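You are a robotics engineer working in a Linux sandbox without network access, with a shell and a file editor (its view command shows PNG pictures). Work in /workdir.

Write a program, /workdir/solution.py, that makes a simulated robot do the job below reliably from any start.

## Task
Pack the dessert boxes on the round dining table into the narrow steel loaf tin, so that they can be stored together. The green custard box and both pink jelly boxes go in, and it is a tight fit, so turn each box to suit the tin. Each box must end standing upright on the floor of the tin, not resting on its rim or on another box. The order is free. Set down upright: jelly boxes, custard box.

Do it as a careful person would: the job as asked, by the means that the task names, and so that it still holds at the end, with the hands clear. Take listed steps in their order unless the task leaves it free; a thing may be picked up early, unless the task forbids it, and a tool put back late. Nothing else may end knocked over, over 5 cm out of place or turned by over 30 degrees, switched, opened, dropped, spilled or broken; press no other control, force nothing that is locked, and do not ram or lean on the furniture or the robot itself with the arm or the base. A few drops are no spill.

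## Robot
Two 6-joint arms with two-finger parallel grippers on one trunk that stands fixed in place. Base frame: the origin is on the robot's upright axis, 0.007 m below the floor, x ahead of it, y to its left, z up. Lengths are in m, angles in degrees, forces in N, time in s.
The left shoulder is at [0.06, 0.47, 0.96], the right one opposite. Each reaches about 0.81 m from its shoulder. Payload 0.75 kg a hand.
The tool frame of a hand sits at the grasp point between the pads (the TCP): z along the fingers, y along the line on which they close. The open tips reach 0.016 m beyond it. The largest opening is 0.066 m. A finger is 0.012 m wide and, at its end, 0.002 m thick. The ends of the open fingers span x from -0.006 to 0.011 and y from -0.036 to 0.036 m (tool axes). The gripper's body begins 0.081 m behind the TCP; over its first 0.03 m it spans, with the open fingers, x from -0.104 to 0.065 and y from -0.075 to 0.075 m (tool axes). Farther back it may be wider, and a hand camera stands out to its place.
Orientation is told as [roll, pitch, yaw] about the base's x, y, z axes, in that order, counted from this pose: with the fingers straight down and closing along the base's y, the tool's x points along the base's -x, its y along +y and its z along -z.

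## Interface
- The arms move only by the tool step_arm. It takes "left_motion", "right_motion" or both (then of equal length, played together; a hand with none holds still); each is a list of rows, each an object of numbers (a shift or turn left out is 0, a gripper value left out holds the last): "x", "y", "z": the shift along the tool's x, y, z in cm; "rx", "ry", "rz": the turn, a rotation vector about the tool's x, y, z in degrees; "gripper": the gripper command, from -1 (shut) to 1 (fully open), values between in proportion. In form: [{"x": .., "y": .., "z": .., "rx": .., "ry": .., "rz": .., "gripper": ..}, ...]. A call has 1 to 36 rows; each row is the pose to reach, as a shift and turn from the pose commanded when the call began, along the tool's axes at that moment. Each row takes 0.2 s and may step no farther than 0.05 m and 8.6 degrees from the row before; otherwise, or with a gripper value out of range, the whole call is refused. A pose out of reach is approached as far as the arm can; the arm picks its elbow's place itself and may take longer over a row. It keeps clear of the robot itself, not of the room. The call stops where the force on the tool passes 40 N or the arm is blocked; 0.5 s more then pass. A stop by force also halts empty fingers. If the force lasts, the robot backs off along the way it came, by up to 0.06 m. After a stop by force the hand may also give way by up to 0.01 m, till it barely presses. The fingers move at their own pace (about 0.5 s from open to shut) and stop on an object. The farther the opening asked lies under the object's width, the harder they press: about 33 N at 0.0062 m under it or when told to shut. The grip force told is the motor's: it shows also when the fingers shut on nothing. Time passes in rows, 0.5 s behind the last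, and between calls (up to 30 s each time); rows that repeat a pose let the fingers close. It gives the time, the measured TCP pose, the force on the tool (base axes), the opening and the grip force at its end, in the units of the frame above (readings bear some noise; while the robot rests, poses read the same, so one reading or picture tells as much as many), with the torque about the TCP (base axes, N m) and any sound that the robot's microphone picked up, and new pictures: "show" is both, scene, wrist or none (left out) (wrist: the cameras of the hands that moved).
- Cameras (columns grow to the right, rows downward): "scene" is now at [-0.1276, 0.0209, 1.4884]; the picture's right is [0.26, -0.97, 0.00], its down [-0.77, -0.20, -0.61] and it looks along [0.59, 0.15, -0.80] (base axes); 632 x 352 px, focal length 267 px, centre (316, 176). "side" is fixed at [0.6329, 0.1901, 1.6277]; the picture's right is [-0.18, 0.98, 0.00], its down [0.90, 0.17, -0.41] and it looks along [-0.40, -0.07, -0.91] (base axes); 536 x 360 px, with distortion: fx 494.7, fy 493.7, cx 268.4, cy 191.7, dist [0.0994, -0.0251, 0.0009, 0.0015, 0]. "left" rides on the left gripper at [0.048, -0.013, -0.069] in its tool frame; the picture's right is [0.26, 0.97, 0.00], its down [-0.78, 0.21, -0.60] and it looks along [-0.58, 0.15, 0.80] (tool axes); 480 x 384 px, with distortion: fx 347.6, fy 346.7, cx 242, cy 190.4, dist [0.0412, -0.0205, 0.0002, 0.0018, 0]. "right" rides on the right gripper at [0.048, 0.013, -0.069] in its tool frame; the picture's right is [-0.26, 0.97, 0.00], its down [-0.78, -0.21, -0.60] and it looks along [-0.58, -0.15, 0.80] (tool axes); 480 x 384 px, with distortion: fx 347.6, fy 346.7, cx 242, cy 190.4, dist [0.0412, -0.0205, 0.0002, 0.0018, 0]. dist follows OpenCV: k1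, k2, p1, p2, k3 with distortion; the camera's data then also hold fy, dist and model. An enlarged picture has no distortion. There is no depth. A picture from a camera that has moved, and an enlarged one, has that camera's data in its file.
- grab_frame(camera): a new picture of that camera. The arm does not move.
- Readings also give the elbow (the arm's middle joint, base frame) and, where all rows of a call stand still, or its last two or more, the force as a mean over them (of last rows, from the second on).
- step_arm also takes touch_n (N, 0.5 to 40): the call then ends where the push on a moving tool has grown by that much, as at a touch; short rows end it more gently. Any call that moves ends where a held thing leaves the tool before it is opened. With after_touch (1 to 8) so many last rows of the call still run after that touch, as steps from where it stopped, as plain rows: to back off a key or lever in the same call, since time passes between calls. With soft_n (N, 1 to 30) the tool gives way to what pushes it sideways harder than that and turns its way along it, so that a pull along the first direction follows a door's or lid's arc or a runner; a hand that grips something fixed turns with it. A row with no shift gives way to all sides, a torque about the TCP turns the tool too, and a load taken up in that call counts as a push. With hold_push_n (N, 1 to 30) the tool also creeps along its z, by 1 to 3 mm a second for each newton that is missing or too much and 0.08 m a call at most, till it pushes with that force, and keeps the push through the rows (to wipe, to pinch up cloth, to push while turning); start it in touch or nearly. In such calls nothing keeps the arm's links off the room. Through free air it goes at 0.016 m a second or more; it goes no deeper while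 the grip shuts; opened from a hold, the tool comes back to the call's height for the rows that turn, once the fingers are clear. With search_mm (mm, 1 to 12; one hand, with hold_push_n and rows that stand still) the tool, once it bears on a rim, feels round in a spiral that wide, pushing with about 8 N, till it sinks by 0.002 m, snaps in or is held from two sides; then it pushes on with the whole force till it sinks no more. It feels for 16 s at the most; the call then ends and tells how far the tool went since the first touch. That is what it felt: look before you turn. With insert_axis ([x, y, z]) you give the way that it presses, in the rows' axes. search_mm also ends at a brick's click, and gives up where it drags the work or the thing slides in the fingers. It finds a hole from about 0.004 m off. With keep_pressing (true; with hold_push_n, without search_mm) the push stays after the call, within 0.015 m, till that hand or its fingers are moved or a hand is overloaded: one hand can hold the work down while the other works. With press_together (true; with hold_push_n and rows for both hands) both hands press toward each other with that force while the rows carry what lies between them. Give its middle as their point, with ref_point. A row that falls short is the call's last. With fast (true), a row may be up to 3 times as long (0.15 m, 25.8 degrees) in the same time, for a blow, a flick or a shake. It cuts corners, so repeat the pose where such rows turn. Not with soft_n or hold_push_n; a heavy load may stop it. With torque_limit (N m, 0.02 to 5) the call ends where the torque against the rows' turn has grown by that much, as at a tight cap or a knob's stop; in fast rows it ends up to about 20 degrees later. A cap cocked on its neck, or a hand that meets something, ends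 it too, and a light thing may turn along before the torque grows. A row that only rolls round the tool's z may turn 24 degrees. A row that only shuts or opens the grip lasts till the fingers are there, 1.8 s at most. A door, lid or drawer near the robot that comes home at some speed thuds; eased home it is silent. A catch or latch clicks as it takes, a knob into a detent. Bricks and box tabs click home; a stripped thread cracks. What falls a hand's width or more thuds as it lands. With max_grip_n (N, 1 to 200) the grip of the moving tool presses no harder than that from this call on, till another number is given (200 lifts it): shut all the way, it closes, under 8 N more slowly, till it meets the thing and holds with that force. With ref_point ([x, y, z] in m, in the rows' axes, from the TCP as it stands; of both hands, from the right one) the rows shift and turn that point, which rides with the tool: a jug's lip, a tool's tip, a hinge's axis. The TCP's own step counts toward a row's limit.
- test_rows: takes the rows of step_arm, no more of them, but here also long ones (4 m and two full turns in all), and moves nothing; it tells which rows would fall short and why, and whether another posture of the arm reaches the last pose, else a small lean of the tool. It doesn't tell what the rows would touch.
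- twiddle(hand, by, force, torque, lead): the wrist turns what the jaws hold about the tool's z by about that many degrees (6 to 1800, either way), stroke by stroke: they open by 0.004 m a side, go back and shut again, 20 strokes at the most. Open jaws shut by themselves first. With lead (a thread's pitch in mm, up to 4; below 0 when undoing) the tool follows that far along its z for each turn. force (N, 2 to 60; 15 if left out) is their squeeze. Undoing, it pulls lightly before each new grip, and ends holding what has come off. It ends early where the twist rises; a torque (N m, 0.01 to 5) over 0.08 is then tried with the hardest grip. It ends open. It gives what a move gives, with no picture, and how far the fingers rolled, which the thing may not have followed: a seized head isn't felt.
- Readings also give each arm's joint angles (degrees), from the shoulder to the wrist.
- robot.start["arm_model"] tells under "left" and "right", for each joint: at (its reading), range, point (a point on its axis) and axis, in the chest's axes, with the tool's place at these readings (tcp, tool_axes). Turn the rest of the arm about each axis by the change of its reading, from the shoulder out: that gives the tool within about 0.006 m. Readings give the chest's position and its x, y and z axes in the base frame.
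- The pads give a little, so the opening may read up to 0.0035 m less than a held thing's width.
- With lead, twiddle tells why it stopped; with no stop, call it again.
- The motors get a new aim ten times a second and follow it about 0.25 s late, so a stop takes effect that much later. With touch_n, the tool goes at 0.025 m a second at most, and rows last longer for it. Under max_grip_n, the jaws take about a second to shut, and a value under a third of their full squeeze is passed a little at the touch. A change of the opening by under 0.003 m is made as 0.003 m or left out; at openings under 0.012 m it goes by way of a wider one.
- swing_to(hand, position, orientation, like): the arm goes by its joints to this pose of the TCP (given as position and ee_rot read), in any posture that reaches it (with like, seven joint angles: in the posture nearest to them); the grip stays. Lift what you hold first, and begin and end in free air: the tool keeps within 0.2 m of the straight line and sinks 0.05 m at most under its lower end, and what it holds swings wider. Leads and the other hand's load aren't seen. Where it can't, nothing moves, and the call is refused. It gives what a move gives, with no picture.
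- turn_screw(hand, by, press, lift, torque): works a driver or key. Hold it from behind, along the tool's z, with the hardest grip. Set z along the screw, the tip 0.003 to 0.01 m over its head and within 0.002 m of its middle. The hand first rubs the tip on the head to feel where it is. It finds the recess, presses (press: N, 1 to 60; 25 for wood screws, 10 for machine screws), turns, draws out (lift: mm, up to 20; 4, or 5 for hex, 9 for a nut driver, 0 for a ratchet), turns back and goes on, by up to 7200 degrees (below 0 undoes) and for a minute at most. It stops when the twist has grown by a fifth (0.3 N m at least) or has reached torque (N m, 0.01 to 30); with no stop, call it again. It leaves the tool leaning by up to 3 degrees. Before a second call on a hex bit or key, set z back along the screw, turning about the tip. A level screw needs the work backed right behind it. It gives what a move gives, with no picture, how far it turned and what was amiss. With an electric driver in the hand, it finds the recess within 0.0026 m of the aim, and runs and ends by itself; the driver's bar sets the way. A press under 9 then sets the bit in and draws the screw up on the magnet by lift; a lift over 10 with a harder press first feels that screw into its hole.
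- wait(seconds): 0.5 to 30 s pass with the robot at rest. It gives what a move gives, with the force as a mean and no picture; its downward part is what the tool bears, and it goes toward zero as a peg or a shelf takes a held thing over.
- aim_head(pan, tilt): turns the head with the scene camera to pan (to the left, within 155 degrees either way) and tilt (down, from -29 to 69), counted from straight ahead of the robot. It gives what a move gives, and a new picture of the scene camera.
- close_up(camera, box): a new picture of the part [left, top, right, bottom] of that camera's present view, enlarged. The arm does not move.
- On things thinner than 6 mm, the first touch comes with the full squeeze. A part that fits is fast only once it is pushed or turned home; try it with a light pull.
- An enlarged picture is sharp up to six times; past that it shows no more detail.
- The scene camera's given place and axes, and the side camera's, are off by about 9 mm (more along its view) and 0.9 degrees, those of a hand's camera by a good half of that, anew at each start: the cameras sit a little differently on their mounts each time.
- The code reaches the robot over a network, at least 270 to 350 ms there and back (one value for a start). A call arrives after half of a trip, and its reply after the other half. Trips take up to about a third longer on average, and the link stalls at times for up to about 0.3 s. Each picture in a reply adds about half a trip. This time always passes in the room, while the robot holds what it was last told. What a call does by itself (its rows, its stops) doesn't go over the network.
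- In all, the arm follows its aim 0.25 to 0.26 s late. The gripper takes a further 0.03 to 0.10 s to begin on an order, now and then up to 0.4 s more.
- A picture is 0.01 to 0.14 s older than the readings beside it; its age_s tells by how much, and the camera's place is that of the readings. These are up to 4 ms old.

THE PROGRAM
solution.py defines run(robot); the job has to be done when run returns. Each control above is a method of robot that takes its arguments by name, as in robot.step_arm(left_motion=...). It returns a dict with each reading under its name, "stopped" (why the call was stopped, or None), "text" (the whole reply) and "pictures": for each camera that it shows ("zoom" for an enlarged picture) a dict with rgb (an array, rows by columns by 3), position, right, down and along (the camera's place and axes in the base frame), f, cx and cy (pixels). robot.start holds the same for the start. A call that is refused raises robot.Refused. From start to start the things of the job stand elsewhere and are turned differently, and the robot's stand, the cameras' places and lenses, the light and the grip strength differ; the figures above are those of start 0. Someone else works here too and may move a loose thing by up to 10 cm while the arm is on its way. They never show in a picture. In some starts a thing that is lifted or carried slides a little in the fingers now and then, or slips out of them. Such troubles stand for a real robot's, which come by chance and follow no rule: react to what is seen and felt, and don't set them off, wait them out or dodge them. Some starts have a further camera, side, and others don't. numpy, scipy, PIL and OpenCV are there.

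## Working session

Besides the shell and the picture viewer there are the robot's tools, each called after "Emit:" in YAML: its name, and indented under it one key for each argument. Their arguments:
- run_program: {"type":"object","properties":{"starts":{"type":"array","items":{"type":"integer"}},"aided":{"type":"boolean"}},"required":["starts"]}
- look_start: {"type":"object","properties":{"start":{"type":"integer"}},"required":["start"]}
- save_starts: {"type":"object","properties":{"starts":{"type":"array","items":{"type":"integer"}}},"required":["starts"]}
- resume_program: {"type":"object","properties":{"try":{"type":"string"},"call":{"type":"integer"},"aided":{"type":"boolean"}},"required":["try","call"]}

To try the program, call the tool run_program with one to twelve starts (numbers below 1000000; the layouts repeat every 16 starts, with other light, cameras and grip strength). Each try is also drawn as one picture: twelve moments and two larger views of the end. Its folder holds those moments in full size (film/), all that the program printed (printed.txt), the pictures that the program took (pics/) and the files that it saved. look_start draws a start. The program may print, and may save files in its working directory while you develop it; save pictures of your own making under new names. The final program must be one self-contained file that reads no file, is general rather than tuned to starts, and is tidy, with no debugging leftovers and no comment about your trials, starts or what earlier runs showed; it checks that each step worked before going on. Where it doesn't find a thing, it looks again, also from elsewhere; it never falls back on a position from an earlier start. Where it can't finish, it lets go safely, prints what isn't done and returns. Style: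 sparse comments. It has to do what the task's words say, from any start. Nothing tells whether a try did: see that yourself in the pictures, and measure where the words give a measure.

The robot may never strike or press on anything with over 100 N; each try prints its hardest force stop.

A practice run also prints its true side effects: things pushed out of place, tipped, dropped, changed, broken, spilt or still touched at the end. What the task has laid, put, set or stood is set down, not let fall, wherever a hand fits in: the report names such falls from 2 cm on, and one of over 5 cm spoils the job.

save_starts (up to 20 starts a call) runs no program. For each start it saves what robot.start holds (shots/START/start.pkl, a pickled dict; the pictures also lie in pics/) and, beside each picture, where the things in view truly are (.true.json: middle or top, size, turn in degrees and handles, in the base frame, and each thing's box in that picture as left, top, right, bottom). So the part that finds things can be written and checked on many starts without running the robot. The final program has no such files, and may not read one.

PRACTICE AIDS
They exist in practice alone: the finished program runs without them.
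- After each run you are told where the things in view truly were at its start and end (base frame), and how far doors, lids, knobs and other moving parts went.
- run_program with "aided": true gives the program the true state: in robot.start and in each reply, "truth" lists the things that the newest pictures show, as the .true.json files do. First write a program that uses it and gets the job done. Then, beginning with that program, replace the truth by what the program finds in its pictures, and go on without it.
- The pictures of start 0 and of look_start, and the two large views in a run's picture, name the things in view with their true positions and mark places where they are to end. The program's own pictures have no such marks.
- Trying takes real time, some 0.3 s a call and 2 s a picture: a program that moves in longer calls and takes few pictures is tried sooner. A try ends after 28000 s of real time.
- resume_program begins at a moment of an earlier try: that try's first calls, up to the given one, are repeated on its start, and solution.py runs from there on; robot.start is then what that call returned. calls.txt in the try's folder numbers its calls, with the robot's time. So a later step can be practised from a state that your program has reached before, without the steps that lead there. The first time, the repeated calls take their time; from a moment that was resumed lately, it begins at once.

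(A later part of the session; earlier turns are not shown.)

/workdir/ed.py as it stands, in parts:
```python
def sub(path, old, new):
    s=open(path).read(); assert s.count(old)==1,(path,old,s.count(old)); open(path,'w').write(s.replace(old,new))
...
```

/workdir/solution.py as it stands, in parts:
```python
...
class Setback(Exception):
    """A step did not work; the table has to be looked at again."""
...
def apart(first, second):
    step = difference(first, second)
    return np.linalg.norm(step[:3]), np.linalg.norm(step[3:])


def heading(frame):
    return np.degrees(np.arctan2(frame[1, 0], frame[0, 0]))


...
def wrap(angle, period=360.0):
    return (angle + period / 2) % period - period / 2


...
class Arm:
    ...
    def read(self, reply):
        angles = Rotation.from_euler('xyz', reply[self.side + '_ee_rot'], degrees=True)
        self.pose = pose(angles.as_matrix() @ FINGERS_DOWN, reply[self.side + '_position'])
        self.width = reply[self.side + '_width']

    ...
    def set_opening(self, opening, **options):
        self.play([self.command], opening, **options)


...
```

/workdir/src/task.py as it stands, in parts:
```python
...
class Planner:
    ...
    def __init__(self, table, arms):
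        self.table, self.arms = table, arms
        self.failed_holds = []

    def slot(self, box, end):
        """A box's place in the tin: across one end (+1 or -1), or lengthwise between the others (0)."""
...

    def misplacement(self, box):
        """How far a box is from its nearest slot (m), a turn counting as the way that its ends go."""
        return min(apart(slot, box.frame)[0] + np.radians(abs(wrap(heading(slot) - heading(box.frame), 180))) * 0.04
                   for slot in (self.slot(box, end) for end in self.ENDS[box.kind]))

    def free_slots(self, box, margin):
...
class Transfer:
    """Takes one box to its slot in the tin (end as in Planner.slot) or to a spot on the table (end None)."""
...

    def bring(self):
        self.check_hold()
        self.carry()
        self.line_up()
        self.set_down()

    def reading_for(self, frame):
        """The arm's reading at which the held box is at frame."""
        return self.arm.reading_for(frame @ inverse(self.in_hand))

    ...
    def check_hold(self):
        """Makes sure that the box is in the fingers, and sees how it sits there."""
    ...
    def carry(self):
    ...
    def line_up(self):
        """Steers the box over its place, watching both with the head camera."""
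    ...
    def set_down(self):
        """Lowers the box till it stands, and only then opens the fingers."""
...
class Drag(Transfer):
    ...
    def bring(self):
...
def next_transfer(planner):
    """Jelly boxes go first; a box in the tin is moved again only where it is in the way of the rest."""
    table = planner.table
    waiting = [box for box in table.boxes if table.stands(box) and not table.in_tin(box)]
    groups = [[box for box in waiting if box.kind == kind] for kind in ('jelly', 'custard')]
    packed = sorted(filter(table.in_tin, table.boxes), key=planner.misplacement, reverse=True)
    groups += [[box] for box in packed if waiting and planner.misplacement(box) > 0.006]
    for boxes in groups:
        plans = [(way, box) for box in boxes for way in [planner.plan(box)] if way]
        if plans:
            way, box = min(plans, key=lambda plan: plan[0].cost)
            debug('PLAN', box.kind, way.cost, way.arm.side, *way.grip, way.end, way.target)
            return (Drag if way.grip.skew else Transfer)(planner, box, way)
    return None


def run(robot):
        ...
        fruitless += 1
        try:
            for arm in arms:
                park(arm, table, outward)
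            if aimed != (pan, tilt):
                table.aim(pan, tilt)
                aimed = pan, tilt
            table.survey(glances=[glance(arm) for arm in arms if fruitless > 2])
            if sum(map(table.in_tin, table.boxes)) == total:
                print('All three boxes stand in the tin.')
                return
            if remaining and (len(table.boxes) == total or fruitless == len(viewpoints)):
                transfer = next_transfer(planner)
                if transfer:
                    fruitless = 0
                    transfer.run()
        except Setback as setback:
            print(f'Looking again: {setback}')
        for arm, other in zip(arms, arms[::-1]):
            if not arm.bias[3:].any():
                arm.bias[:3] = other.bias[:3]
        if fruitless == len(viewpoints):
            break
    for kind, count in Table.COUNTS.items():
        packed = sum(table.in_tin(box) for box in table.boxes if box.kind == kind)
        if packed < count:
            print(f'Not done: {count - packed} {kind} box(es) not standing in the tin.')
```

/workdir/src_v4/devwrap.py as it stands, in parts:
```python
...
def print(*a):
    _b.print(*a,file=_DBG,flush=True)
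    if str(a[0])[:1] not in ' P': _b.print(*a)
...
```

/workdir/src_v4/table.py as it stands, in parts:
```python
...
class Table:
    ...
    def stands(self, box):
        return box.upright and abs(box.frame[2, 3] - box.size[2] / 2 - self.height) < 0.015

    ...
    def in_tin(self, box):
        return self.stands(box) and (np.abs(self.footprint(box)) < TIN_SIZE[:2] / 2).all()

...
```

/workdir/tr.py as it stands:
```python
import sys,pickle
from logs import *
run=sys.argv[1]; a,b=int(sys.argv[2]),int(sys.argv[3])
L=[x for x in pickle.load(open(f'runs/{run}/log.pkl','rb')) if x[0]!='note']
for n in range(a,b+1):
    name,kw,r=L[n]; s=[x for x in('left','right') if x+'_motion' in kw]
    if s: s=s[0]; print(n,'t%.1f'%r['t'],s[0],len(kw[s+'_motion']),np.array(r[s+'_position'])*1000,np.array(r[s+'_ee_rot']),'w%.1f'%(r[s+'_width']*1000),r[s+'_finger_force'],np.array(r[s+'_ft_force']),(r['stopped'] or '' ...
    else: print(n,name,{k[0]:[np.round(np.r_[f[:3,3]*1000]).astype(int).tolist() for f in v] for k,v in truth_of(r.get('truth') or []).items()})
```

View /workdir/taper.png

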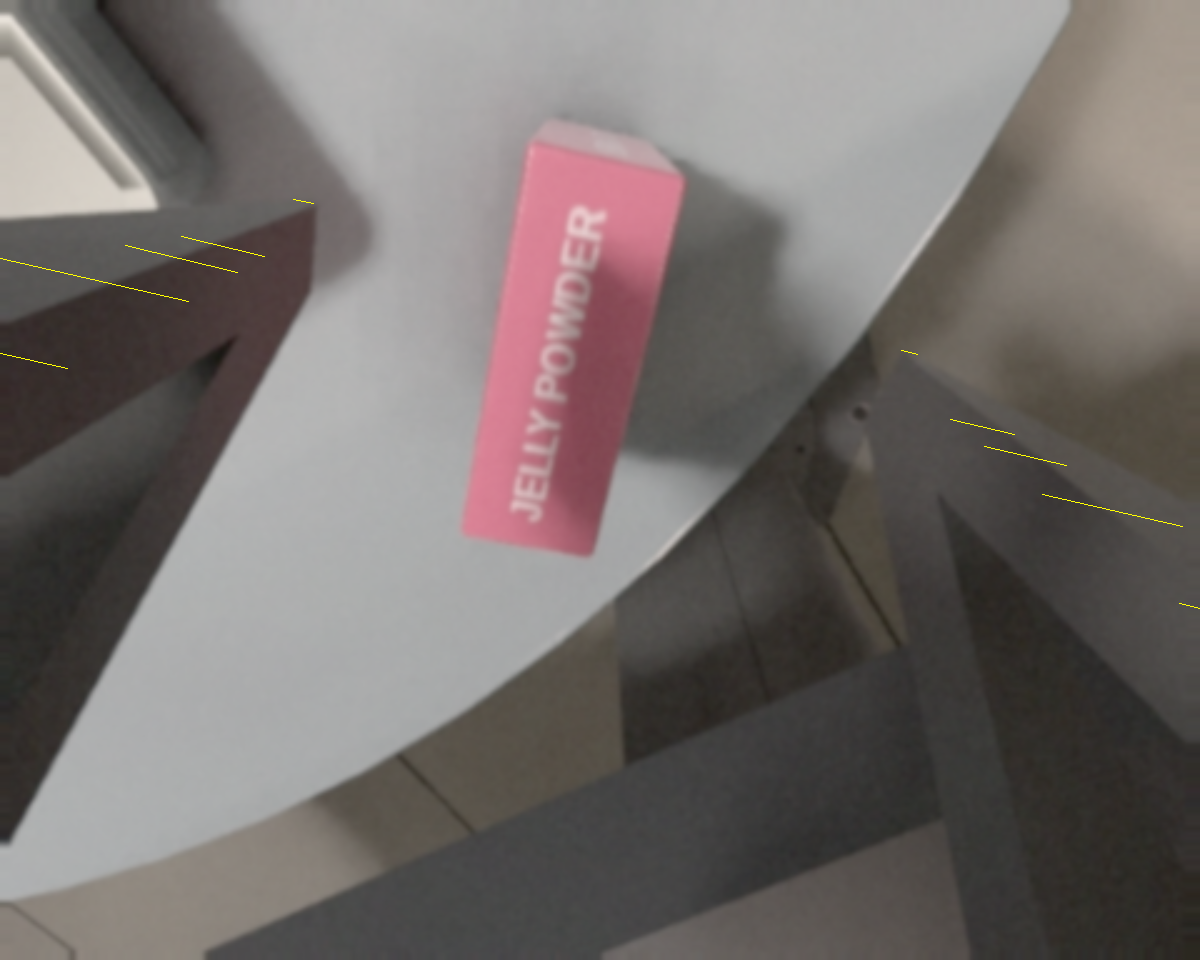

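```bash
cd /workdir && P="[(0.389,0.144,7),(0.442,0.01,3),(0.367,0.028,-3),(0.32,0.095,5),(0.432,0.117,4),(0.374,0.001,4),(0.333,0.108,2),(0.439,0.096,4),(0.388,0.072,-2),(0.379,0.103,4),(0.39,0.126,5),(0.424,-0.067,0),(0.43,-0.079,-1),(0.45,-0.11,4),(0.505,0.02,-3),(0.437,-0.09,0),(0.442,-0.05,5),(0.425,-0.066,5)]"; timeout 560 python3 p2.py "$P"
```

```text
0.30587387923783227 0.30001071647526195 0.19972428495303218 [[-175.0, 175.0], [-104.0, 70.0], [2.0, 178.0], [-175.0, 175.0], [-105.0, 126.0], [-175.0, 175.0]]
0.39  0.14  7|jl 0,-5,18,0 c2|jr 180,-15,18,0> c6|jl 0,0,18,0 c2|cl 180,0,18,0 c1
0.44  0.01  3|jl 0,0,18,0 c2|jr 0,5,18,0 c3|cl 0,-50,18,0 c7
0.37  0.03 -3|jl 0,-5,18,0 c2|jr 0,-5,18,0 c2|cl 0,-30,18,0 c3
0.32  0.10  5|jl 0,-5,18,0 c2|jr 180,-10,18,0 c3|cl 180,-5,18,0 c1
0.43  0.12  4|jl 0,-5,18,0 c2|jr 180,-20,18,0> c8|jl 180,-15,18,0 c3|cl 0,-25,18,0 c3
0.37  0.00  4|jr 0,-5,18,0 c2|jl 0,-5,18,0 c2|cl 0,-30,18,0 c3
0.33  0.11  2|jl 0,-5,18,0 c2|jr 180,-10,18,0 c4|cl 180,-5,18,0 c1
0.44  0.10  4|jl 0,-5,18,0 c2|jr 180,-10,18,0> c9|jl 180,-15,18,0 c5|cl 0,-30,18,0 c3
0.39  0.07 -2|jl 0,-5,18,0 c2|jr 180,-15,18,0 c3|cl 0,-25,18,0 c3
0.38  0.10  4|jl 0,-5,18,0 c2|jr 180,-15,18,0 c5|cl 180,5,18,0 c2
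0.39  0.13  5|jl 0,-5,18,0 c2|jr 0,5,18,0> c7|jl 180,-15,18,0 c3|cl 180,5,18,0 c2
0.42 -0.07  0|jr 0,-5,18,0 c2|jl 180,-15,18,0 c4|cr 180,-50,18,-8> c11|cr 180,-45,18,0 c5
0.43 -0.08 -1|jr 0,-5,18,0 c2|jl 0,20,18,0 c6|cr 180,-50,18,-8> c11|cr 180,-40,18,0 c5
0.45 -0.11  4|jr 0,-5,18,0 c1|jl 0,5,18,0> c7|jr 180,-25,18,0 c4|cr 180,-50,18,-8> c13|cr 180,-50,18,0 c7
0.51  0.02 -3|jl 180,-20,18,0 c3|jr 180,-20,18,0 c4|cl 0,-60,18,16> c24|cl 0,-40,18,8> c12|cl 0,-45,18,0 c6
0.44 -0.09  0|jr 0,-5,18,0 c2|jl 180,-15,18,0> c8|jr 180,-15,18,0 c4|cr 180,-50,18,-8> c11|cr 180,-45,18,0 c5
0.44 -0.05  5|jr 0,-5,18,0 c2|jl 180,-15,18,0 c4|cl 0,-55,18,0 c10
0.42 -0.07  5|jr 0,-5,18,0 c2|jl 180,-15,18,0 c4|cl 0,-55,18,0 c10
```

Emit:
run_program:
  starts: [66661,3011,1011,635,30,87,220,212,90909,2005,765432,78]
  aided: true

```text
start 66661: the program ran to its end; ended at 290 s after 208 calls; force stops 0; side effects: jelly powder box was dropped, not set down; jelly powder box was let fall 7 cm into its place; picture: runs/033_start66661/film.png
truly, at the start (base frame, m): jelly powder box middle [0.468, 0.339, 0.792], turned 4.0 degrees; loaf tin top [0.432, 0.117, 0.751], turned 4.0 degrees; jelly powder box middle [0.496, -0.1, 0.792], turned 4.0 degrees; custard powder box middle [0.558, 0.185, 0.812], turned -86.0 degrees; loaf tin middle [0.432, 0.117, 0.782], turned 4.0 degrees
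truly, at the end (base frame, m): jelly powder box middle [0.425, 0.191, 0.796], turned 3.0 degrees; loaf tin top [0.432, 0.116, 0.751], turned 4.0 degrees; jelly powder box middle [0.442, 0.042, 0.796], turned -1.0 degrees; custard powder box middle [0.435, 0.118, 0.816], turned -84.0 degrees
truly, parts that move: kitchen timer dial turns from 0 (shut) to 355 (open) degrees: 0 at the start, 0 to 0 on the way, 0 at the end
!! 144 ['stopped in row 9 (left hand): the held thing left the tool; the commanded pose is now the measured one']
Looking again: stopped in row 9 (left hand): the held thing left the tool; the commanded pose is now the measured one
All three boxes stand in the tin.
cpu 42

start 3011: the program ran to its end; ended at 376 s after 269 calls; force stops 1, the hardest at 40 N; side effects: none; picture: runs/033_start3011/film.png
truly, at the start (base frame, m): jelly powder box middle [0.475, 0.153, 0.804], turned 0.0 degrees; loaf tin top [0.424, -0.067, 0.763], turned 0.0 degrees; jelly powder box middle [0.474, -0.287, 0.804], turned 0.0 degrees; custard powder box middle [0.555, -0.008, 0.824], turned -90.0 degrees; loaf tin middle [0.424, -0.067, 0.794], turned 0.0 degrees; kitchen timer dial middle [0.724, -0.268, 0.807], turned to 0.0 degrees (shut 0.0, open 355.0); kitchen timer middle [0.724, -0.268, 0.776], turned -90.0 degrees
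truly, at the end (base frame, m): jelly powder box middle [0.423, 0.006, 0.808], turned -1.0 degrees; loaf tin top [0.425, -0.067, 0.763], turned 0.0 degrees; jelly powder box middle [0.423, -0.136, 0.808], turned 0.0 degrees; custard powder box middle [0.424, -0.063, 0.828], turned -91.0 degrees
truly, parts that move: kitchen timer dial turns from 0 (shut) to 355 (open) degrees: 0 at the start, 0 to 0 on the way, 0 at the end
!! 183 ['stopped in row 3 (right hand): the force on the tool passed its limit at 40 N (the readings are from after the stop); the commanded pose is now the measured one']
Looking again: stopped in row 3 (right hand): the force on the tool passed its limit at 40 N (the readings are from after the stop); the commanded pose is now the measured one
All three boxes stand in the tin.
cpu 57

start 1011: the program ran to its end; ended at 406 s after 292 calls; force stops 1, the hardest at 40 N; side effects: none; picture: runs/033_start1011/film.png
truly, at the start (base frame, m): jelly powder box middle [0.475, 0.153, 0.804], turned 0.0 degrees; loaf tin top [0.424, -0.067, 0.763], turned 0.0 degrees; jelly powder box middle [0.474, -0.287, 0.804], turned 0.0 degrees; custard powder box middle [0.555, -0.008, 0.824], turned -90.0 degrees; loaf tin middle [0.424, -0.067, 0.794], turned 0.0 degrees
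truly, at the end (base frame, m): jelly powder box middle [0.424, 0.004, 0.808], turned 0.0 degrees; loaf tin top [0.425, -0.067, 0.763], turned 0.0 degrees; jelly powder box middle [0.423, -0.138, 0.808], turned -1.0 degrees; custard powder box middle [0.424, -0.064, 0.828], turned -91.0 degrees
truly, parts that move: kitchen timer dial turns from 0 (shut) to 355 (open) degrees: 0 at the start, 0 to 0 on the way, 0 at the end
!! 178 ['stopped in row 2 (right hand): the force on the tool passed its limit at 40 N (the readings are from after the stop); the commanded pose is now the measured one']
Looking again: stopped in row 2 (right hand): the force on the tool passed its limit at 40 N (the readings are from after the stop); the commanded pose is now the measured one
!! 220 ['stopped in row 8 (right hand): the held thing left the tool; the commanded pose is now the measured one']
Looking again: stopped in row 8 (right hand): the held thing left the tool; the commanded pose is now the measured one
All three boxes stand in the tin.
cpu 50

start 635: the program ran to its end; ended at 517 s after 368 calls; force stops 0; side effects: none; picture: runs/033_start635/film.png
truly, at the start (base frame, m): jelly powder box middle [0.478, 0.13, 0.805], turned 4.0 degrees; loaf tin top [0.442, -0.093, 0.764], turned 4.0 degrees; jelly powder box middle [0.507, -0.309, 0.805], turned 4.0 degrees; custard powder box middle [0.568, -0.025, 0.825], turned -86.0 degrees; loaf tin middle [0.442, -0.093, 0.795], turned 4.0 degrees
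truly, at the end (base frame, m): jelly powder box middle [0.44, -0.021, 0.809], turned 6.0 degrees; loaf tin top [0.443, -0.093, 0.764], turned 4.0 degrees; jelly powder box middle [0.444, -0.165, 0.809], turned 4.0 degrees; custard powder box middle [0.441, -0.093, 0.829], turned -87.0 degrees
truly, parts that move: kitchen timer dial turns from 0 (shut) to 355 (open) degrees: 0 at the start, 0 to 0 on the way, 0 at the end
Looking again: the jelly box has slid down in the fingers
Looking again: the jelly box has slid down in the fingers
All three boxes stand in the tin.
cpu 85

start 30: the program ran to its end; ended at 322 s after 225 calls; force stops 0; side effects: none; picture: runs/033_start30/film.png
truly, at the start (base frame, m): jelly powder box middle [0.566, 0.24, 0.804], turned -3.0 degrees; loaf tin top [0.504, 0.022, 0.763], turned -3.0 degrees; jelly powder box middle [0.543, -0.2, 0.804], turned -3.0 degrees; custard powder box middle [0.637, 0.076, 0.824], turned -93.0 degrees; loaf tin middle [0.504, 0.022, 0.794], turned -3.0 degrees
truly, at the end (base frame, m): jelly powder box middle [0.509, 0.098, 0.808], turned -3.0 degrees; loaf tin top [0.504, 0.023, 0.763], turned -3.0 degrees; jelly powder box middle [0.505, -0.051, 0.808], turned -2.0 degrees; custard powder box middle [0.499, 0.022, 0.828], turned -93.0 degrees
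truly, parts that move: kitchen timer dial turns from 0 (shut) to 355 (open) degrees: 0 at the start, 0 to 0 on the way, 0 at the end
All three boxes stand in the tin.
cpu 39

start 87: the program ran to its end; ended at 341 s after 248 calls; force stops 0; side effects: none; picture: runs/033_start87/film.png
truly, at the start (base frame, m): jelly powder box middle [0.482, 0.133, 0.804], turned 2.0 degrees; loaf tin top [0.44, -0.088, 0.763], turned 2.0 degrees; jelly powder box middle [0.498, -0.306, 0.804], turned 2.0 degrees; custard powder box middle [0.568, -0.024, 0.824], turned -88.0 degrees; loaf tin middle [0.44, -0.088, 0.794], turned 2.0 degrees
truly, at the end (base frame, m): jelly powder box middle [0.438, -0.016, 0.808], turned 2.0 degrees; loaf tin top [0.44, -0.088, 0.763], turned 2.0 degrees; jelly powder box middle [0.44, -0.16, 0.808], turned 1.0 degrees; custard powder box middle [0.442, -0.085, 0.828], turned -90.0 degrees
truly, parts that move: kitchen timer dial turns from 0 (shut) to 355 (open) degrees: 0 at the start, 0 to 0 on the way, 0 at the end
All three boxes stand in the tin.
cpu 50

start 220: the program ran to its end; ended at 297 s after 211 calls; force stops 0; side effects: none; picture: runs/033_start220/film.png
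truly, at the start (base frame, m): jelly powder box middle [0.479, 0.154, 0.805], turned 5.0 degrees; loaf tin top [0.45, -0.07, 0.764], turned 5.0 degrees; jelly powder box middle [0.521, -0.284, 0.805], turned 5.0 degrees; custard powder box middle [0.574, 0.002, 0.825], turned -85.0 degrees; loaf tin middle [0.45, -0.07, 0.795], turned 5.0 degrees
truly, at the end (base frame, m): jelly powder box middle [0.442, -0.001, 0.809], turned 4.0 degrees; loaf tin top [0.45, -0.07, 0.764], turned 5.0 degrees; jelly powder box middle [0.455, -0.141, 0.809], turned 5.0 degrees; custard powder box middle [0.448, -0.068, 0.829], turned -84.0 degrees
truly, parts that move: kitchen timer dial turns from 0 (shut) to 355 (open) degrees: 0 at the start, 0 to 0 on the way, 0 at the end
All three boxes stand in the tin.
cpu 46

start 212: the program ran to its end; ended at 374 s after 246 calls; force stops 0; side effects: none; picture: runs/033_start212/film.png
truly, at the start (base frame, m): jelly powder box middle [0.463, 0.177, 0.804], turned 5.0 degrees; loaf tin top [0.432, -0.047, 0.763], turned 5.0 degrees; jelly powder box middle [0.5, -0.262, 0.804], turned 5.0 degrees; custard powder box middle [0.556, 0.024, 0.824], turned -85.0 degrees; loaf tin middle [0.432, -0.047, 0.794], turned 5.0 degrees
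truly, at the end (base frame, m): jelly powder box middle [0.425, 0.023, 0.808], turned 3.0 degrees; loaf tin top [0.432, -0.047, 0.763], turned 5.0 degrees; jelly powder box middle [0.434, -0.122, 0.808], turned 5.0 degrees; custard powder box middle [0.433, -0.054, 0.828], turned -83.0 degrees
truly, parts that move: kitchen timer dial turns from 0 (shut) to 355 (open) degrees: 0 at the start, 0 to 0 on the way, 0 at the end
!! 87 ['stopped in row 6 (left hand): the held thing left the tool; the commanded pose is now the measured one']
Looking again: stopped in row 6 (left hand): the held thing left the tool; the commanded pose is now the measured one
All three boxes stand in the tin.
cpu 54

start 90909: the program ran to its end; ended at 323 s after 232 calls; force stops 0; side effects: none; picture: runs/033_start90909/film.png
truly, at the start (base frame, m): jelly powder box middle [0.423, 0.349, 0.788], turned 5.0 degrees; loaf tin top [0.39, 0.126, 0.747], turned 5.0 degrees; jelly powder box middle [0.457, -0.09, 0.788], turned 5.0 degrees; custard powder box middle [0.515, 0.196, 0.808], turned -85.0 degrees; loaf tin middle [0.39, 0.126, 0.778], turned 5.0 degrees; kitchen timer dial middle [0.705, -0.05, 0.791], turned to 0.0 degrees (shut 0.0, open 355.0); kitchen timer middle [0.705, -0.05, 0.761], turned -85.0 degrees
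truly, at the end (base frame, m): jelly powder box middle [0.385, 0.196, 0.792], turned 4.0 degrees; loaf tin top [0.391, 0.125, 0.747], turned 5.0 degrees; jelly powder box middle [0.396, 0.051, 0.792], turned 4.0 degrees; custard powder box middle [0.389, 0.122, 0.812], turned -85.0 degrees
truly, parts that move: kitchen timer dial turns from 0 (shut) to 355 (open) degrees: 0 at the start, 0 to 0 on the way, 0 at the end
All three boxes stand in the tin.
cpu 43

start 2005: the program ran to its end; ended at 334 s after 231 calls; force stops 0; side effects: none; picture: runs/033_start2005/film.png
truly, at the start (base frame, m): jelly powder box middle [0.468, 0.339, 0.79], turned 4.0 degrees; loaf tin top [0.432, 0.117, 0.749], turned 4.0 degrees; jelly powder box middle [0.496, -0.1, 0.79], turned 4.0 degrees; custard powder box middle [0.558, 0.185, 0.81], turned -86.0 degrees; loaf tin middle [0.432, 0.117, 0.78], turned 4.0 degrees
truly, at the end (base frame, m): jelly powder box middle [0.428, 0.187, 0.794], turned 3.0 degrees; loaf tin top [0.432, 0.117, 0.749], turned 4.0 degrees; jelly powder box middle [0.433, 0.043, 0.794], turned 3.0 degrees; custard powder box middle [0.432, 0.115, 0.814], turned -86.0 degrees
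truly, parts that move: kitchen timer dial turns from 0 (shut) to 355 (open) degrees: 0 at the start, 0 to 0 on the way, 0 at the end
All three boxes stand in the tin.
cpu 41

start 765432: the program ran to its end; ended at 389 s after 257 calls; force stops 0; side effects: none; picture: runs/033_start765432/film.png
truly, at the start (base frame, m): jelly powder box middle [0.473, 0.319, 0.803], turned 4.0 degrees; loaf tin top [0.439, 0.096, 0.762], turned 4.0 degrees; jelly powder box middle [0.505, -0.119, 0.803], turned 4.0 degrees; custard powder box middle [0.564, 0.166, 0.823], turned -86.0 degrees; loaf tin middle [0.439, 0.096, 0.793], turned 4.0 degrees
truly, at the end (base frame, m): jelly powder box middle [0.433, 0.167, 0.807], turned 4.0 degrees; loaf tin top [0.439, 0.096, 0.762], turned 4.0 degrees; jelly powder box middle [0.441, 0.03, 0.807], turned 4.0 degrees; custard powder box middle [0.437, 0.097, 0.827], turned -86.0 degrees
truly, parts that move: kitchen timer dial turns from 0 (shut) to 355 (open) degrees: 0 at the start, 0 to 0 on the way, 0 at the end
!! 135 ['stopped in row 8 (left hand): the held thing left the tool; the commanded pose is now the measured one']
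Looking again: stopped in row 8 (left hand): the held thing left the tool; the commanded pose is now the measured one
All three boxes stand in the tin.
cpu 48

start 78: the program ran to its end; ended at 305 s after 216 calls; force stops 0; side effects: none; picture: runs/033_start78/film.png
truly, at the start (base frame, m): jelly powder box middle [0.566, 0.239, 0.804], turned -3.0 degrees; loaf tin top [0.504, 0.022, 0.763], turned -3.0 degrees; jelly powder box middle [0.543, -0.2, 0.804], turned -3.0 degrees; custard powder box middle [0.637, 0.076, 0.824], turned -93.0 degrees; loaf tin middle [0.504, 0.022, 0.794], turned -3.0 degrees
truly, at the end (base frame, m): jelly powder box middle [0.509, 0.092, 0.808], turned -4.0 degrees; loaf tin top [0.505, 0.022, 0.763], turned -3.0 degrees; jelly powder box middle [0.505, -0.046, 0.808], turned -2.0 degrees; custard powder box middle [0.501, 0.019, 0.828], turned -93.0 degrees
truly, parts that move: kitchen timer dial turns from 0 (shut) to 355 (open) degrees: 0 at the start, 0 to 0 on the way, 0 at the end
All three boxes stand in the tin.
cpu 37
```

```bash
cd /workdir && grep "PLAN\|hold\|!!\|touch\|held" runs/033_start66661/dbg.txt | cut -c1-140 | head -40; python3 tr.py 033_start66661 134 146;  python3 - <<'E'
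import pickle
L=[x for x in pickle.load(open('/workdir/runs/033_start66661/log.pkl','rb')) if x[0]!='note']
print(L[144][2]['text'][-420:]); 
for r in L[144][1]['left_motion']: print({k:round(v,2) for k,v in r.items()})
E
cat pic.py
```

```text
 #8 PLAN jelly 1.55 left 180 -5 0.018 0 1 <427 184 799 y-177.0>
 #20 hold [1.1 0.4 0.1|-1.3 -0.7 -0.0] 0.997 4 0.0271
 #27 hold [-0.8 0.1 -7.8|0.1 3.1 -0.0] 1 4 0.0271
 #30 hold [-0.5 0.2 0.4|0.2 0.5 0.4] 1 4 0.0271
 #31 held [-2.8 1.4 0.2|0.9 1.6 0.3] 0.979 4.62 off [-2.3 0.3 0.5|1.2 1.9 0.5]
 #33 hold [-0.2 -0.0 -0.1|0.0 0.2 0.0] 1 4 0.0271
 #34 held [-2.9 1.3 -0.0|1.1 1.3 0.0] 0.981 4.66 off [-0.4 0.1 0.1|0.2 0.1 -0.1]
 #39 hold [0.6 -0.0 -0.1|-0.1 0.4 0.1] 1 4 0.0271
 #43 hold [0.1 0.1 -0.2|-0.1 -0.0 -0.1] 1 4 0.0271
 #50 touch 12.5 10.4 8.1 4.7 1.6 -0.3 -0.5 -0.7 [0.5 -0.0 -0.7|-0.3 -0.4 -0.2]
 #61 PLAN jelly 7.7 right 180 -10 0.018 0 None <320 -60 795 y-42.0>
 #79 hold [-1.8 -0.4 -0.5|-1.9 3.3 1.4] 1 3.25 0.0272
 #86 hold [0.0 0.2 -2.8|0.6 -1.0 -0.2] 1 3.42 0.0271
 #92 hold [0.2 -0.0 0.1|-0.1 -0.5 -0.0] 1 3.42 0.0271
 #93 held [8.0 3.9 0.1|-0.2 -0.2 -0.4] 0.97 2.47 off [8.7 2.8 -2.1|-0.6 -0.9 -0.5]
 #95 hold [0.1 -0.0 0.1|-0.1 -0.2 -0.0] 1 3.42 0.0271
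 #96 held [7.7 4.0 0.0|-0.1 -0.2 -0.5] 0.942 3.09 off [0.5 -1.3 0.3|-0.3 -0.3 -0.4]
 #97 hold [0.0 -0.0 0.0|-0.1 -0.1 -0.0] 1 3.42 0.0271
 #100 hold [-0.1 0.1 -0.1|0.1 0.1 0.0] 1 3.42 0.0271
 #111 touch 12.4 9.5 7 5.7 3.6 1 0.4 -0.5 -2.5 -2.9 -3 -3.6 [6.4 2.9 -3.6|0.8 -0.9 0.7]
 #122 PLAN jelly 3.62 left 180 -15 0.018 0 -1 <435 39 799 y3.0>
 #138 hold [-2.2 0.6 -1.3|1.2 -0.0 -0.1] 1 3.83 0.0272
 #143 hold [0.3 1.0 0.6|1.0 -0.5 0.1] 0.998 3.83 0.0272
!! 144 ['stopped in row 9 (left hand): the held thing left the tool; the commanded pose is now the measured one']
Looking again: stopped in row 9 (left hand): the held thing left the tool; the commanded pose is now the measured one
 #152 PLAN custard 2.67 left 0 -25 0.018 0 0 <431 112 819 y93.3>
 #165 hold [1.6 0.2 -0.4|-0.1 0.2 -0.1] 0.936 2.12 0.0471
 #172 hold [-0.0 -0.1 0.1|-0.0 0.1 0.1] 0.947 2.12 0.0471
 #175 hold [0.0 -0.2 0.1|-0.2 0.0 0.0] 0.952 2.12 0.0471
 #176 held [-3.5 -0.2 -0.1|0.9 0.6 -0.5] 0.946 4.79 off [-3.9 -1.0 0.9|0.5 0.3 -0.5]
 #178 hold [-0.1 -0.4 0.2|-0.6 0.1 0.2] 0.957 2.12 0.0471
 #179 held [-3.6 0.3 -0.2|1.4 0.3 -0.6] 0.927 4.58 off [-0.6 -0.0 -0.1|0.1 -0.2 0.1]
 #186 hold [-0.2 0.3 -0.3|0.2 0.1 -0.1] 0.95 2.12 0.0471
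 #190 hold [-0.0 -0.1 0.1|-0.1 -0.0 -0.2] 0.927 2.12 0.0471
 #197 touch 12.3 9.6 6.7 3.9 1.4 0.6 0.1 -0.2 [1.1 -1.1 -0.2|-0.6 -0.2 0.2]
134 t191.4 l 2 [322.8 -57.8 814.8] [ -1.4  16.7 137. ] w66.0 0.0 [-3.1 10.1 -5.3] 
135 t192.6 l 2 [323.9 -59.5 817.2] [ -1.3  17.  137. ] w66.0 0.0 [-4.4  9.4 -5.5] 
136 grab_frame {'j': [[424, 191, 796], [326, -52, 792]], 'c': [[558, 185, 812]], 't': [[432, 117, 782]]}
137 t195.8 l 1 [325.6 -60.7 817.7] [ -1.1  17.5 137. ] w27.2 14.0 [ 3.9 -8.1  0.8] 
138 grab_frame {'j': [[424, 191, 796], [325, -52, 792]], 'c': [[558, 185, 812]], 't': [[432, 117, 782]]}
139 close_up {'j': [[424, 191, 796], [325, -52, 792]], 'c': [[558, 185, 812]], 't': [[432, 117, 782]]}
140 close_up {'j': [[424, 191, 796], [325, -52, 792]], 'c': [[558, 185, 812]], 't': [[432, 117, 782]]}
141 t200.0 l 8 [325.3 -61.4 901.4] [ -1.5  16.5 137. ] w27.2 13.7 [ -2.4   3.6 -10.1] 
142 t201.2 l 2 [325.6 -62.1 910.9] [ -0.9  18.1 137. ] w27.2 13.9 [ 12.5 -28.5   0.5] 
143 grab_frame {'j': [[424, 191, 796], [325, -54, 885]], 'c': [[558, 185, 812]], 't': [[432, 117, 782]]}
144 t205.3 l 9 [440.2  37.3 915.2] [   3.    17.8 -176.6] w0.0 14.7 [-7.4 10.1 -2.2] stopped in row 9 
145 t206.3 l 1 [440.2  37.3 915.2] [   3.    17.8 -176.6] w0.0 14.2 [-7.2  9.5 -3.2] 
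146 t212.8 l 28 [ 280.   472.5 1061.3] [-1.2 -0.8 -0.5] w0.0 14.6 [12.3 -0.2  5.3] 
_finger_force: 0.0
right_joint angles: [-2.2, -25.5, 0.0, 113.0, 2.9, 93.1, -2.3]
right_elbow: [-0.0161, -0.4669, 1.2559]
left joints allow a turn about the tool's z of: [50.0, -290.0]
chest position: [0.0002, 0.0001, 0.9602]
chest axes: [[1.0, 0.0, 0.0], [0.0, 1.0, 0.0], [0.0, 0.0, 1.0]]
head pan, tilt: [0.0, 52.0]
stopped in row 9 (left hand): the held thing left the tool; the commanded pose is now the measured one
{'x': -0.35, 'y': -0.03, 'z': 0.81, 'rx': 0.23, 'ry': -0.57, 'rz': 0.09}
{'x': 0.15, 'y': -2.14, 'z': 0.29, 'rx': 1.58, 'ry': -0.05, 'rz': -6.32}
{'x': 0.3, 'y': -4.3, 'z': 0.35, 'rx': 3.28, 'ry': -0.26, 'rz': -12.64}
{'x': 0.53, 'y': -6.43, 'z': 0.41, 'rx': 4.88, 'ry': -0.2, 'rz': -18.95}
{'x': 0.76, 'y': -8.57, 'z': 0.47, 'rx': 6.49, 'ry': -0.08, 'rz': -25.26}
{'x': 1.05, 'y': -10.68, 'z': 0.58, 'rx': 8.09, 'ry': 0.15, 'rz': -31.58}
{'x': 0.81, 'y': -12.83, 'z': 1.85, 'rx': 10.33, 'ry': -0.64, 'rz': -37.68}
{'x': 0.95, 'y': -14.97, 'z': 2.08, 'rx': 12.12, 'ry': -0.5, 'rz': -43.94}
{'x': 0.95, 'y': -14.97, 'z': 2.08, 'rx': 12.12, 'ry': -0.5, 'rz': -43.94}
import sys,pickle
from logs import *
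# pic.py out cols run:call ...
ims=[];labs=[];C={}
for a in sys.argv[3:]:
    run,calls=a.split(':')
    if run not in C: C[run]=[x for x in pickle.load(open(f'runs/{run}/log.pkl','rb')) if x[0]!='note']
    for c in calls.split(','):
        for cam,p in C[run][int(c)][2]['pictures'].items(): ims.append(p['rgb']);labs.append(f'{run} #{c} {cam}')
sheet(ims,int(sys.argv[2]),sys.argv[1],h=300,labels=labs)
```

```bash
cd /workdir && python3 - <<'E'
from ed import sub
sub('src/table.py','''        self.failed_holds = []
''','''        self.failed_holds = []
        self.filled_ends = set()
''') if 'failed_holds = []' in open('src/table.py').read() else sub('src/task.py','''        self.failed_holds = []
''','''        self.failed_holds = []
        self.filled_ends = set()
''')
f='src/table.py' if 'def misplacement' in open('src/table.py').read() else 'src/task.py'
sub(f,'''    def misplacement(self, box):
        """How far a box is from its nearest slot (m), a turn counting as the way that its ends go."""
        return min(apart(slot, box.frame)[0] + np.radians(abs(wrap(heading(slot) - heading(box.frame), 180))) * 0.04
                   for slot in (self.slot(box, end) for end in self.ENDS[box.kind]))
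''','''    def nearest_end(self, box):
        return min(self.ENDS[box.kind], key=lambda end: apart(self.slot(box, end), box.frame)[0])

    def is_packed(self, box):
        """A box that has fallen into the tin does not count: it has yet to be set down and felt to stand."""
        return self.table.in_tin(box) and self.nearest_end(box) in self.filled_ends

    def misplacement(self, box):
        """How far a box is from its nearest slot (m), a turn counting as the way that its ends go."""
        slot = self.slot(box, self.nearest_end(box))
        return apart(slot, box.frame)[0] + np.radians(abs(wrap(heading(slot) - heading(box.frame), 180))) * 0.04
''')
t='src/task.py'
sub(t,'''    def bring(self):
        self.check_hold()
        self.carry()
        self.line_up()
        self.set_down()
''','''    def bring(self):
        if self.planner.is_packed(self.box):
            self.planner.filled_ends.remove(self.planner.nearest_end(self.box))
        self.check_hold()
        self.carry()
        self.line_up()
        self.set_down()
        self.planner.filled_ends.add(self.end)
''')
sub(t,"if table.stands(box) and not table.in_tin(box)]","if table.stands(box) and not planner.is_packed(box)]")
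sub(t,"sorted(filter(table.in_tin, table.boxes)","sorted(filter(planner.is_packed, table.boxes)")
sub(t,"if sum(map(table.in_tin, table.boxes)) == total:","if sum(map(planner.is_packed, table.boxes)) == total:")
sub(t,"packed = sum(table.in_tin(box) for box","packed = sum(planner.is_packed(box) for box")
sub(t,"box(es) not standing in the tin.","box(es) not set down upright in the tin.")
E
cat > src/stage_drop.py <<'E'

_dropped=set(); _sd=Transfer.set_down
def _set_down(s):
    if s.end is not None and s.end not in _dropped and s.target is not s.source:
        _dropped.add(s.end); s.arm.set_opening(s.box.size[1]+0.008); s.arm.set_opening(0)
        raise Setback('STAGED drop over the tin')
    _sd(s)
Transfer.set_down=_set_down
E
./build.sh dev && cat src/stage_drop.py >> solution.py; grep -h "left the tool" runs/*/printed.txt | grep "^Looking" | sed 's/.*stopped in \(row [0-9]*\).*/\1/' | sort | uniq -c; ls -d runs/* | wc -l; grep -l "Not done" runs/*/printed.txt
```

```text
1440 solution.py
      1 row 4
      6 row 5
     19 row 6
     17 row 7
      6 row 8
      1 row 9
173
runs/006_start35/printed.txt
runs/006_start37/printed.txt
runs/006_start40/printed.txt
runs/006_start43/printed.txt
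runs/006_start44/printed.txt
runs/006_start45/printed.txt
runs/007_start36/printed.txt
runs/011_start78/printed.txt
runs/015_start30/printed.txt
runs/015_start78/printed.txt
runs/021_start1011/printed.txt
runs/032_start66661/printed.txt
```

Emit:
run_program:
  starts: [2002,2004,2005,2009,2010,220]
  aided: true

```text
start 2002: the program ran to its end; ended at 525 s after 379 calls; force stops 0; side effects: jelly powder box was dropped, not set down; jelly powder box was dropped, not set down; custard powder box was dropped, not set down; jelly powder box was let fall 6 cm into its place; jelly powder box was let fall 9 cm into its place; custard powder box was let fall 10 cm into its place; picture: runs/034_start2002/film.png
truly, at the start (base frame, m): jelly powder box middle [0.43, 0.245, 0.802], turned -3.0 degrees; loaf tin top [0.367, 0.028, 0.761], turned -3.0 degrees; jelly powder box middle [0.404, -0.194, 0.802], turned -3.0 degrees; custard powder box middle [0.5, 0.081, 0.822], turned -93.0 degrees; loaf tin middle [0.367, 0.028, 0.792], turned -3.0 degrees; kitchen timer dial middle [0.655, -0.189, 0.804], turned to 0.0 degrees (shut 0.0, open 355.0); kitchen timer middle [0.655, -0.189, 0.774], turned -93.0 degrees
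truly, at the end (base frame, m): jelly powder box middle [0.368, 0.101, 0.806], turned -3.0 degrees; loaf tin top [0.367, 0.028, 0.761], turned -3.0 degrees; jelly powder box middle [0.36, -0.045, 0.806], turned -4.0 degrees; custard powder box middle [0.365, 0.029, 0.826], turned -92.0 degrees
truly, parts that move: kitchen timer dial turns from 0 (shut) to 355 (open) degrees: 0 at the start, 0 to 0 on the way, 0 at the end
Looking again: the jelly box has slid down in the fingers
!! 87 ['heard: thud']
Looking again: STAGED drop over the tin
!! 118 ['stopped in row 6 (right hand): the held thing left the tool; the commanded pose is now the measured one']
Looking again: stopped in row 6 (right hand): the held thing left the tool; the commanded pose is now the measured one
!! 152 ['heard: thud']
Looking again: STAGED drop over the tin
!! 309 ['heard: thud']
Looking again: STAGED drop over the tin
All three boxes stand in the tin.
cpu 76

start 2004: the program ran to its end; ended at 498 s after 372 calls; force stops 0; side effects: jelly powder box was dropped, not set down; jelly powder box was dropped, not set down; custard powder box was dropped, not set down; jelly powder box was let fall 8 cm into its place; jelly powder box was let fall 7 cm into its place; custard powder box was let fall 10 cm into its place; picture: runs/034_start2004/film.png
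truly, at the start (base frame, m): jelly powder box middle [0.351, 0.318, 0.795], turned 5.0 degrees; loaf tin top [0.32, 0.095, 0.754], turned 5.0 degrees; jelly powder box middle [0.388, -0.12, 0.795], turned 5.0 degrees; custard powder box middle [0.444, 0.165, 0.815], turned -85.0 degrees; loaf tin middle [0.32, 0.095, 0.785], turned 5.0 degrees; kitchen timer dial middle [0.635, -0.08, 0.798], turned to 0.0 degrees (shut 0.0, open 355.0); kitchen timer middle [0.635, -0.08, 0.767], turned -85.0 degrees; round dining table middle [0.619, 0.12, 0.373], turned -85.0 degrees
truly, at the end (base frame, m): jelly powder box middle [0.311, 0.166, 0.799], turned 5.0 degrees; loaf tin top [0.319, 0.094, 0.754], turned 5.0 degrees; jelly powder box middle [0.323, 0.022, 0.799], turned 4.0 degrees; custard powder box middle [0.317, 0.093, 0.819], turned -84.0 degrees
truly, parts that move: kitchen timer dial turns from 0 (shut) to 355 (open) degrees: 0 at the start, 0 to 0 on the way, 0 at the end
!! 28 ['stopped in row 8 (left hand): the held thing left the tool; the commanded pose is now the measured one']
Looking again: stopped in row 8 (left hand): the held thing left the tool; the commanded pose is now the measured one
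Looking again: STAGED drop over the tin
Looking again: STAGED drop over the tin
Looking again: STAGED drop over the tin
!! 300 ['stopped in row 7 (left hand): the held thing left the tool; the commanded pose is now the measured one']
Looking again: stopped in row 7 (left hand): the held thing left the tool; the commanded pose is now the measured one
All three boxes stand in the tin.
cpu 80

start 2005: the program ran to its end; ended at 510 s after 340 calls; force stops 0; side effects: jelly powder box was dropped, not set down; jelly powder box was dropped, not set down; custard powder box was dropped, not set down; jelly powder box was let fall 8 cm into its place; jelly powder box was let fall 7 cm into its place; custard powder box was let fall 10 cm into its place; picture: runs/034_start2005/film.png
truly, at the start (base frame, m): jelly powder box middle [0.468, 0.339, 0.79], turned 4.0 degrees; loaf tin top [0.432, 0.117, 0.749], turned 4.0 degrees; jelly powder box middle [0.496, -0.1, 0.79], turned 4.0 degrees; custard powder box middle [0.558, 0.185, 0.81], turned -86.0 degrees; loaf tin middle [0.432, 0.117, 0.78], turned 4.0 degrees
truly, at the end (base frame, m): jelly powder box middle [0.424, 0.189, 0.794], turned 3.0 degrees; loaf tin top [0.431, 0.117, 0.749], turned 4.0 degrees; jelly powder box middle [0.432, 0.046, 0.794], turned 3.0 degrees; custard powder box middle [0.431, 0.117, 0.814], turned -86.0 degrees
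truly, parts that move: kitchen timer dial turns from 0 (shut) to 355 (open) degrees: 0 at the start, 0 to 0 on the way, 0 at the end
!! 35 ['heard: thud']
Looking again: STAGED drop over the tin
Looking again: STAGED drop over the tin
!! 274 ['heard: thud']
Looking again: STAGED drop over the tin
All three boxes stand in the tin.
cpu 86

start 2009: the program ran to its end; ended at 441 s after 247 calls; force stops 0; side effects: jelly powder box tipped; jelly powder box was dropped, not set down; jelly powder box was dropped, not set down; jelly powder box was let fall 11 cm into its place; jelly powder box was let fall 7 cm into its place; picture: runs/034_start2009/film.png
truly, at the start (base frame, m): jelly powder box middle [0.447, 0.289, 0.785], turned -2.0 degrees; loaf tin top [0.388, 0.072, 0.744], turned -2.0 degrees; jelly powder box middle [0.429, -0.15, 0.785], turned -2.0 degrees; custard powder box middle [0.52, 0.126, 0.805], turned -92.0 degrees; loaf tin middle [0.388, 0.072, 0.775], turned -2.0 degrees
truly, at the end (base frame, m): jelly powder box middle [0.388, 0.088, 0.758], turned 3.0 degrees; loaf tin top [0.388, 0.072, 0.744], turned -2.0 degrees; jelly powder box middle [0.383, -0.002, 0.789], turned -3.0 degrees; custard powder box middle [0.52, 0.126, 0.805], turned -92.0 degrees
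truly, parts that move: kitchen timer dial turns from 0 (shut) to 355 (open) degrees: 0 at the start, 0 to 0 on the way, 0 at the end
!! 39 ['heard: thud']
Looking again: STAGED drop over the tin
!! 86 ['heard: thud']
Looking again: STAGED drop over the tin
Looking again: the place for the jelly box is taken or out of reach
Looking again: the place for the jelly box is taken or out of reach
Not done: 1 custard box(es) not set down upright in the tin.
Not done: 1 jelly box(es) not set down upright in the tin.
cpu 126

start 2010: the program ran to its end; ended at 387 s after 296 calls; force stops 0; side effects: jelly powder box was dropped, not set down; jelly powder box was dropped, not set down; custard powder box was dropped, not set down; jelly powder box was let fall 6 cm into its place; jelly powder box was let fall 7 cm into its place; custard powder box was let fall 11 cm into its place; picture: runs/034_start2010/film.png
truly, at the start (base frame, m): jelly powder box middle [0.381, 0.262, 0.798], turned 0.0 degrees; loaf tin top [0.331, 0.042, 0.757], turned 0.0 degrees; jelly powder box middle [0.381, -0.178, 0.798], turned 0.0 degrees; custard powder box middle [0.461, 0.102, 0.818], turned -90.0 degrees; loaf tin middle [0.331, 0.042, 0.788], turned 0.0 degrees; kitchen timer dial middle [0.631, -0.158, 0.8], turned to 0.0 degrees (shut 0.0, open 355.0); kitchen timer middle [0.631, -0.158, 0.77], turned -90.0 degrees; round dining table middle [0.631, 0.042, 0.375], turned -90.0 degrees
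truly, at the end (base frame, m): jelly powder box middle [0.329, 0.115, 0.802], turned 0.0 degrees; loaf tin top [0.331, 0.042, 0.757], turned 0.0 degrees; jelly powder box middle [0.329, -0.031, 0.802], turned 0.0 degrees; custard powder box middle [0.331, 0.046, 0.822], turned -90.0 degrees
truly, parts that move: kitchen timer dial turns from 0 (shut) to 355 (open) degrees: 0 at the start, 0 to 0 on the way, 0 at the end
!! 36 ['heard: thud']
Looking again: STAGED drop over the tin
!! 71 ['heard: thud']
Looking again: STAGED drop over the tin
!! 229 ['heard: thud']
Looking again: STAGED drop over the tin
All three boxes stand in the tin.
cpu 62

start 220: the program ran to its end; ended at 740 s after 502 calls; force stops 0; side effects: jelly powder box was dropped, not set down; jelly powder box was dropped, not set down; custard powder box was dropped, not set down; jelly powder box was let fall 8 cm into its place; jelly powder box was let fall 8 cm into its place; custard powder box was let fall 10 cm into its place; picture: runs/034_start220/film.png
truly, at the start (base frame, m): jelly powder box middle [0.479, 0.154, 0.805], turned 5.0 degrees; loaf tin top [0.45, -0.07, 0.764], turned 5.0 degrees; jelly powder box middle [0.521, -0.284, 0.805], turned 5.0 degrees; custard powder box middle [0.574, 0.002, 0.825], turned -85.0 degrees; loaf tin middle [0.45, -0.07, 0.795], turned 5.0 degrees
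truly, at the end (base frame, m): jelly powder box middle [0.439, 0.008, 0.809], turned 6.0 degrees; loaf tin top [0.451, -0.07, 0.764], turned 5.0 degrees; jelly powder box middle [0.453, -0.142, 0.809], turned 3.0 degrees; custard powder box middle [0.449, -0.067, 0.829], turned -84.0 degrees
truly, parts that move: kitchen timer dial turns from 0 (shut) to 355 (open) degrees: 0 at the start, 0 to 0 on the way, 0 at the end
!! 27 ['stopped in row 8 (right hand): the held thing left the tool; the commanded pose is now the measured one']
Looking again: stopped in row 8 (right hand): the held thing left the tool; the commanded pose is now the measured one
!! 63 ['heard: thud']
Looking again: STAGED drop over the tin
Looking again: the jelly box has slid down in the fingers
Looking again: the jelly box has slid down in the fingers
Looking again: the jelly box could not be lined up with its place
Looking again: STAGED drop over the tin
!! 406 ['heard: thud']
Looking again: STAGED drop over the tin
Not done: 1 jelly box(es) not set down upright in the tin.
cpu 151
```

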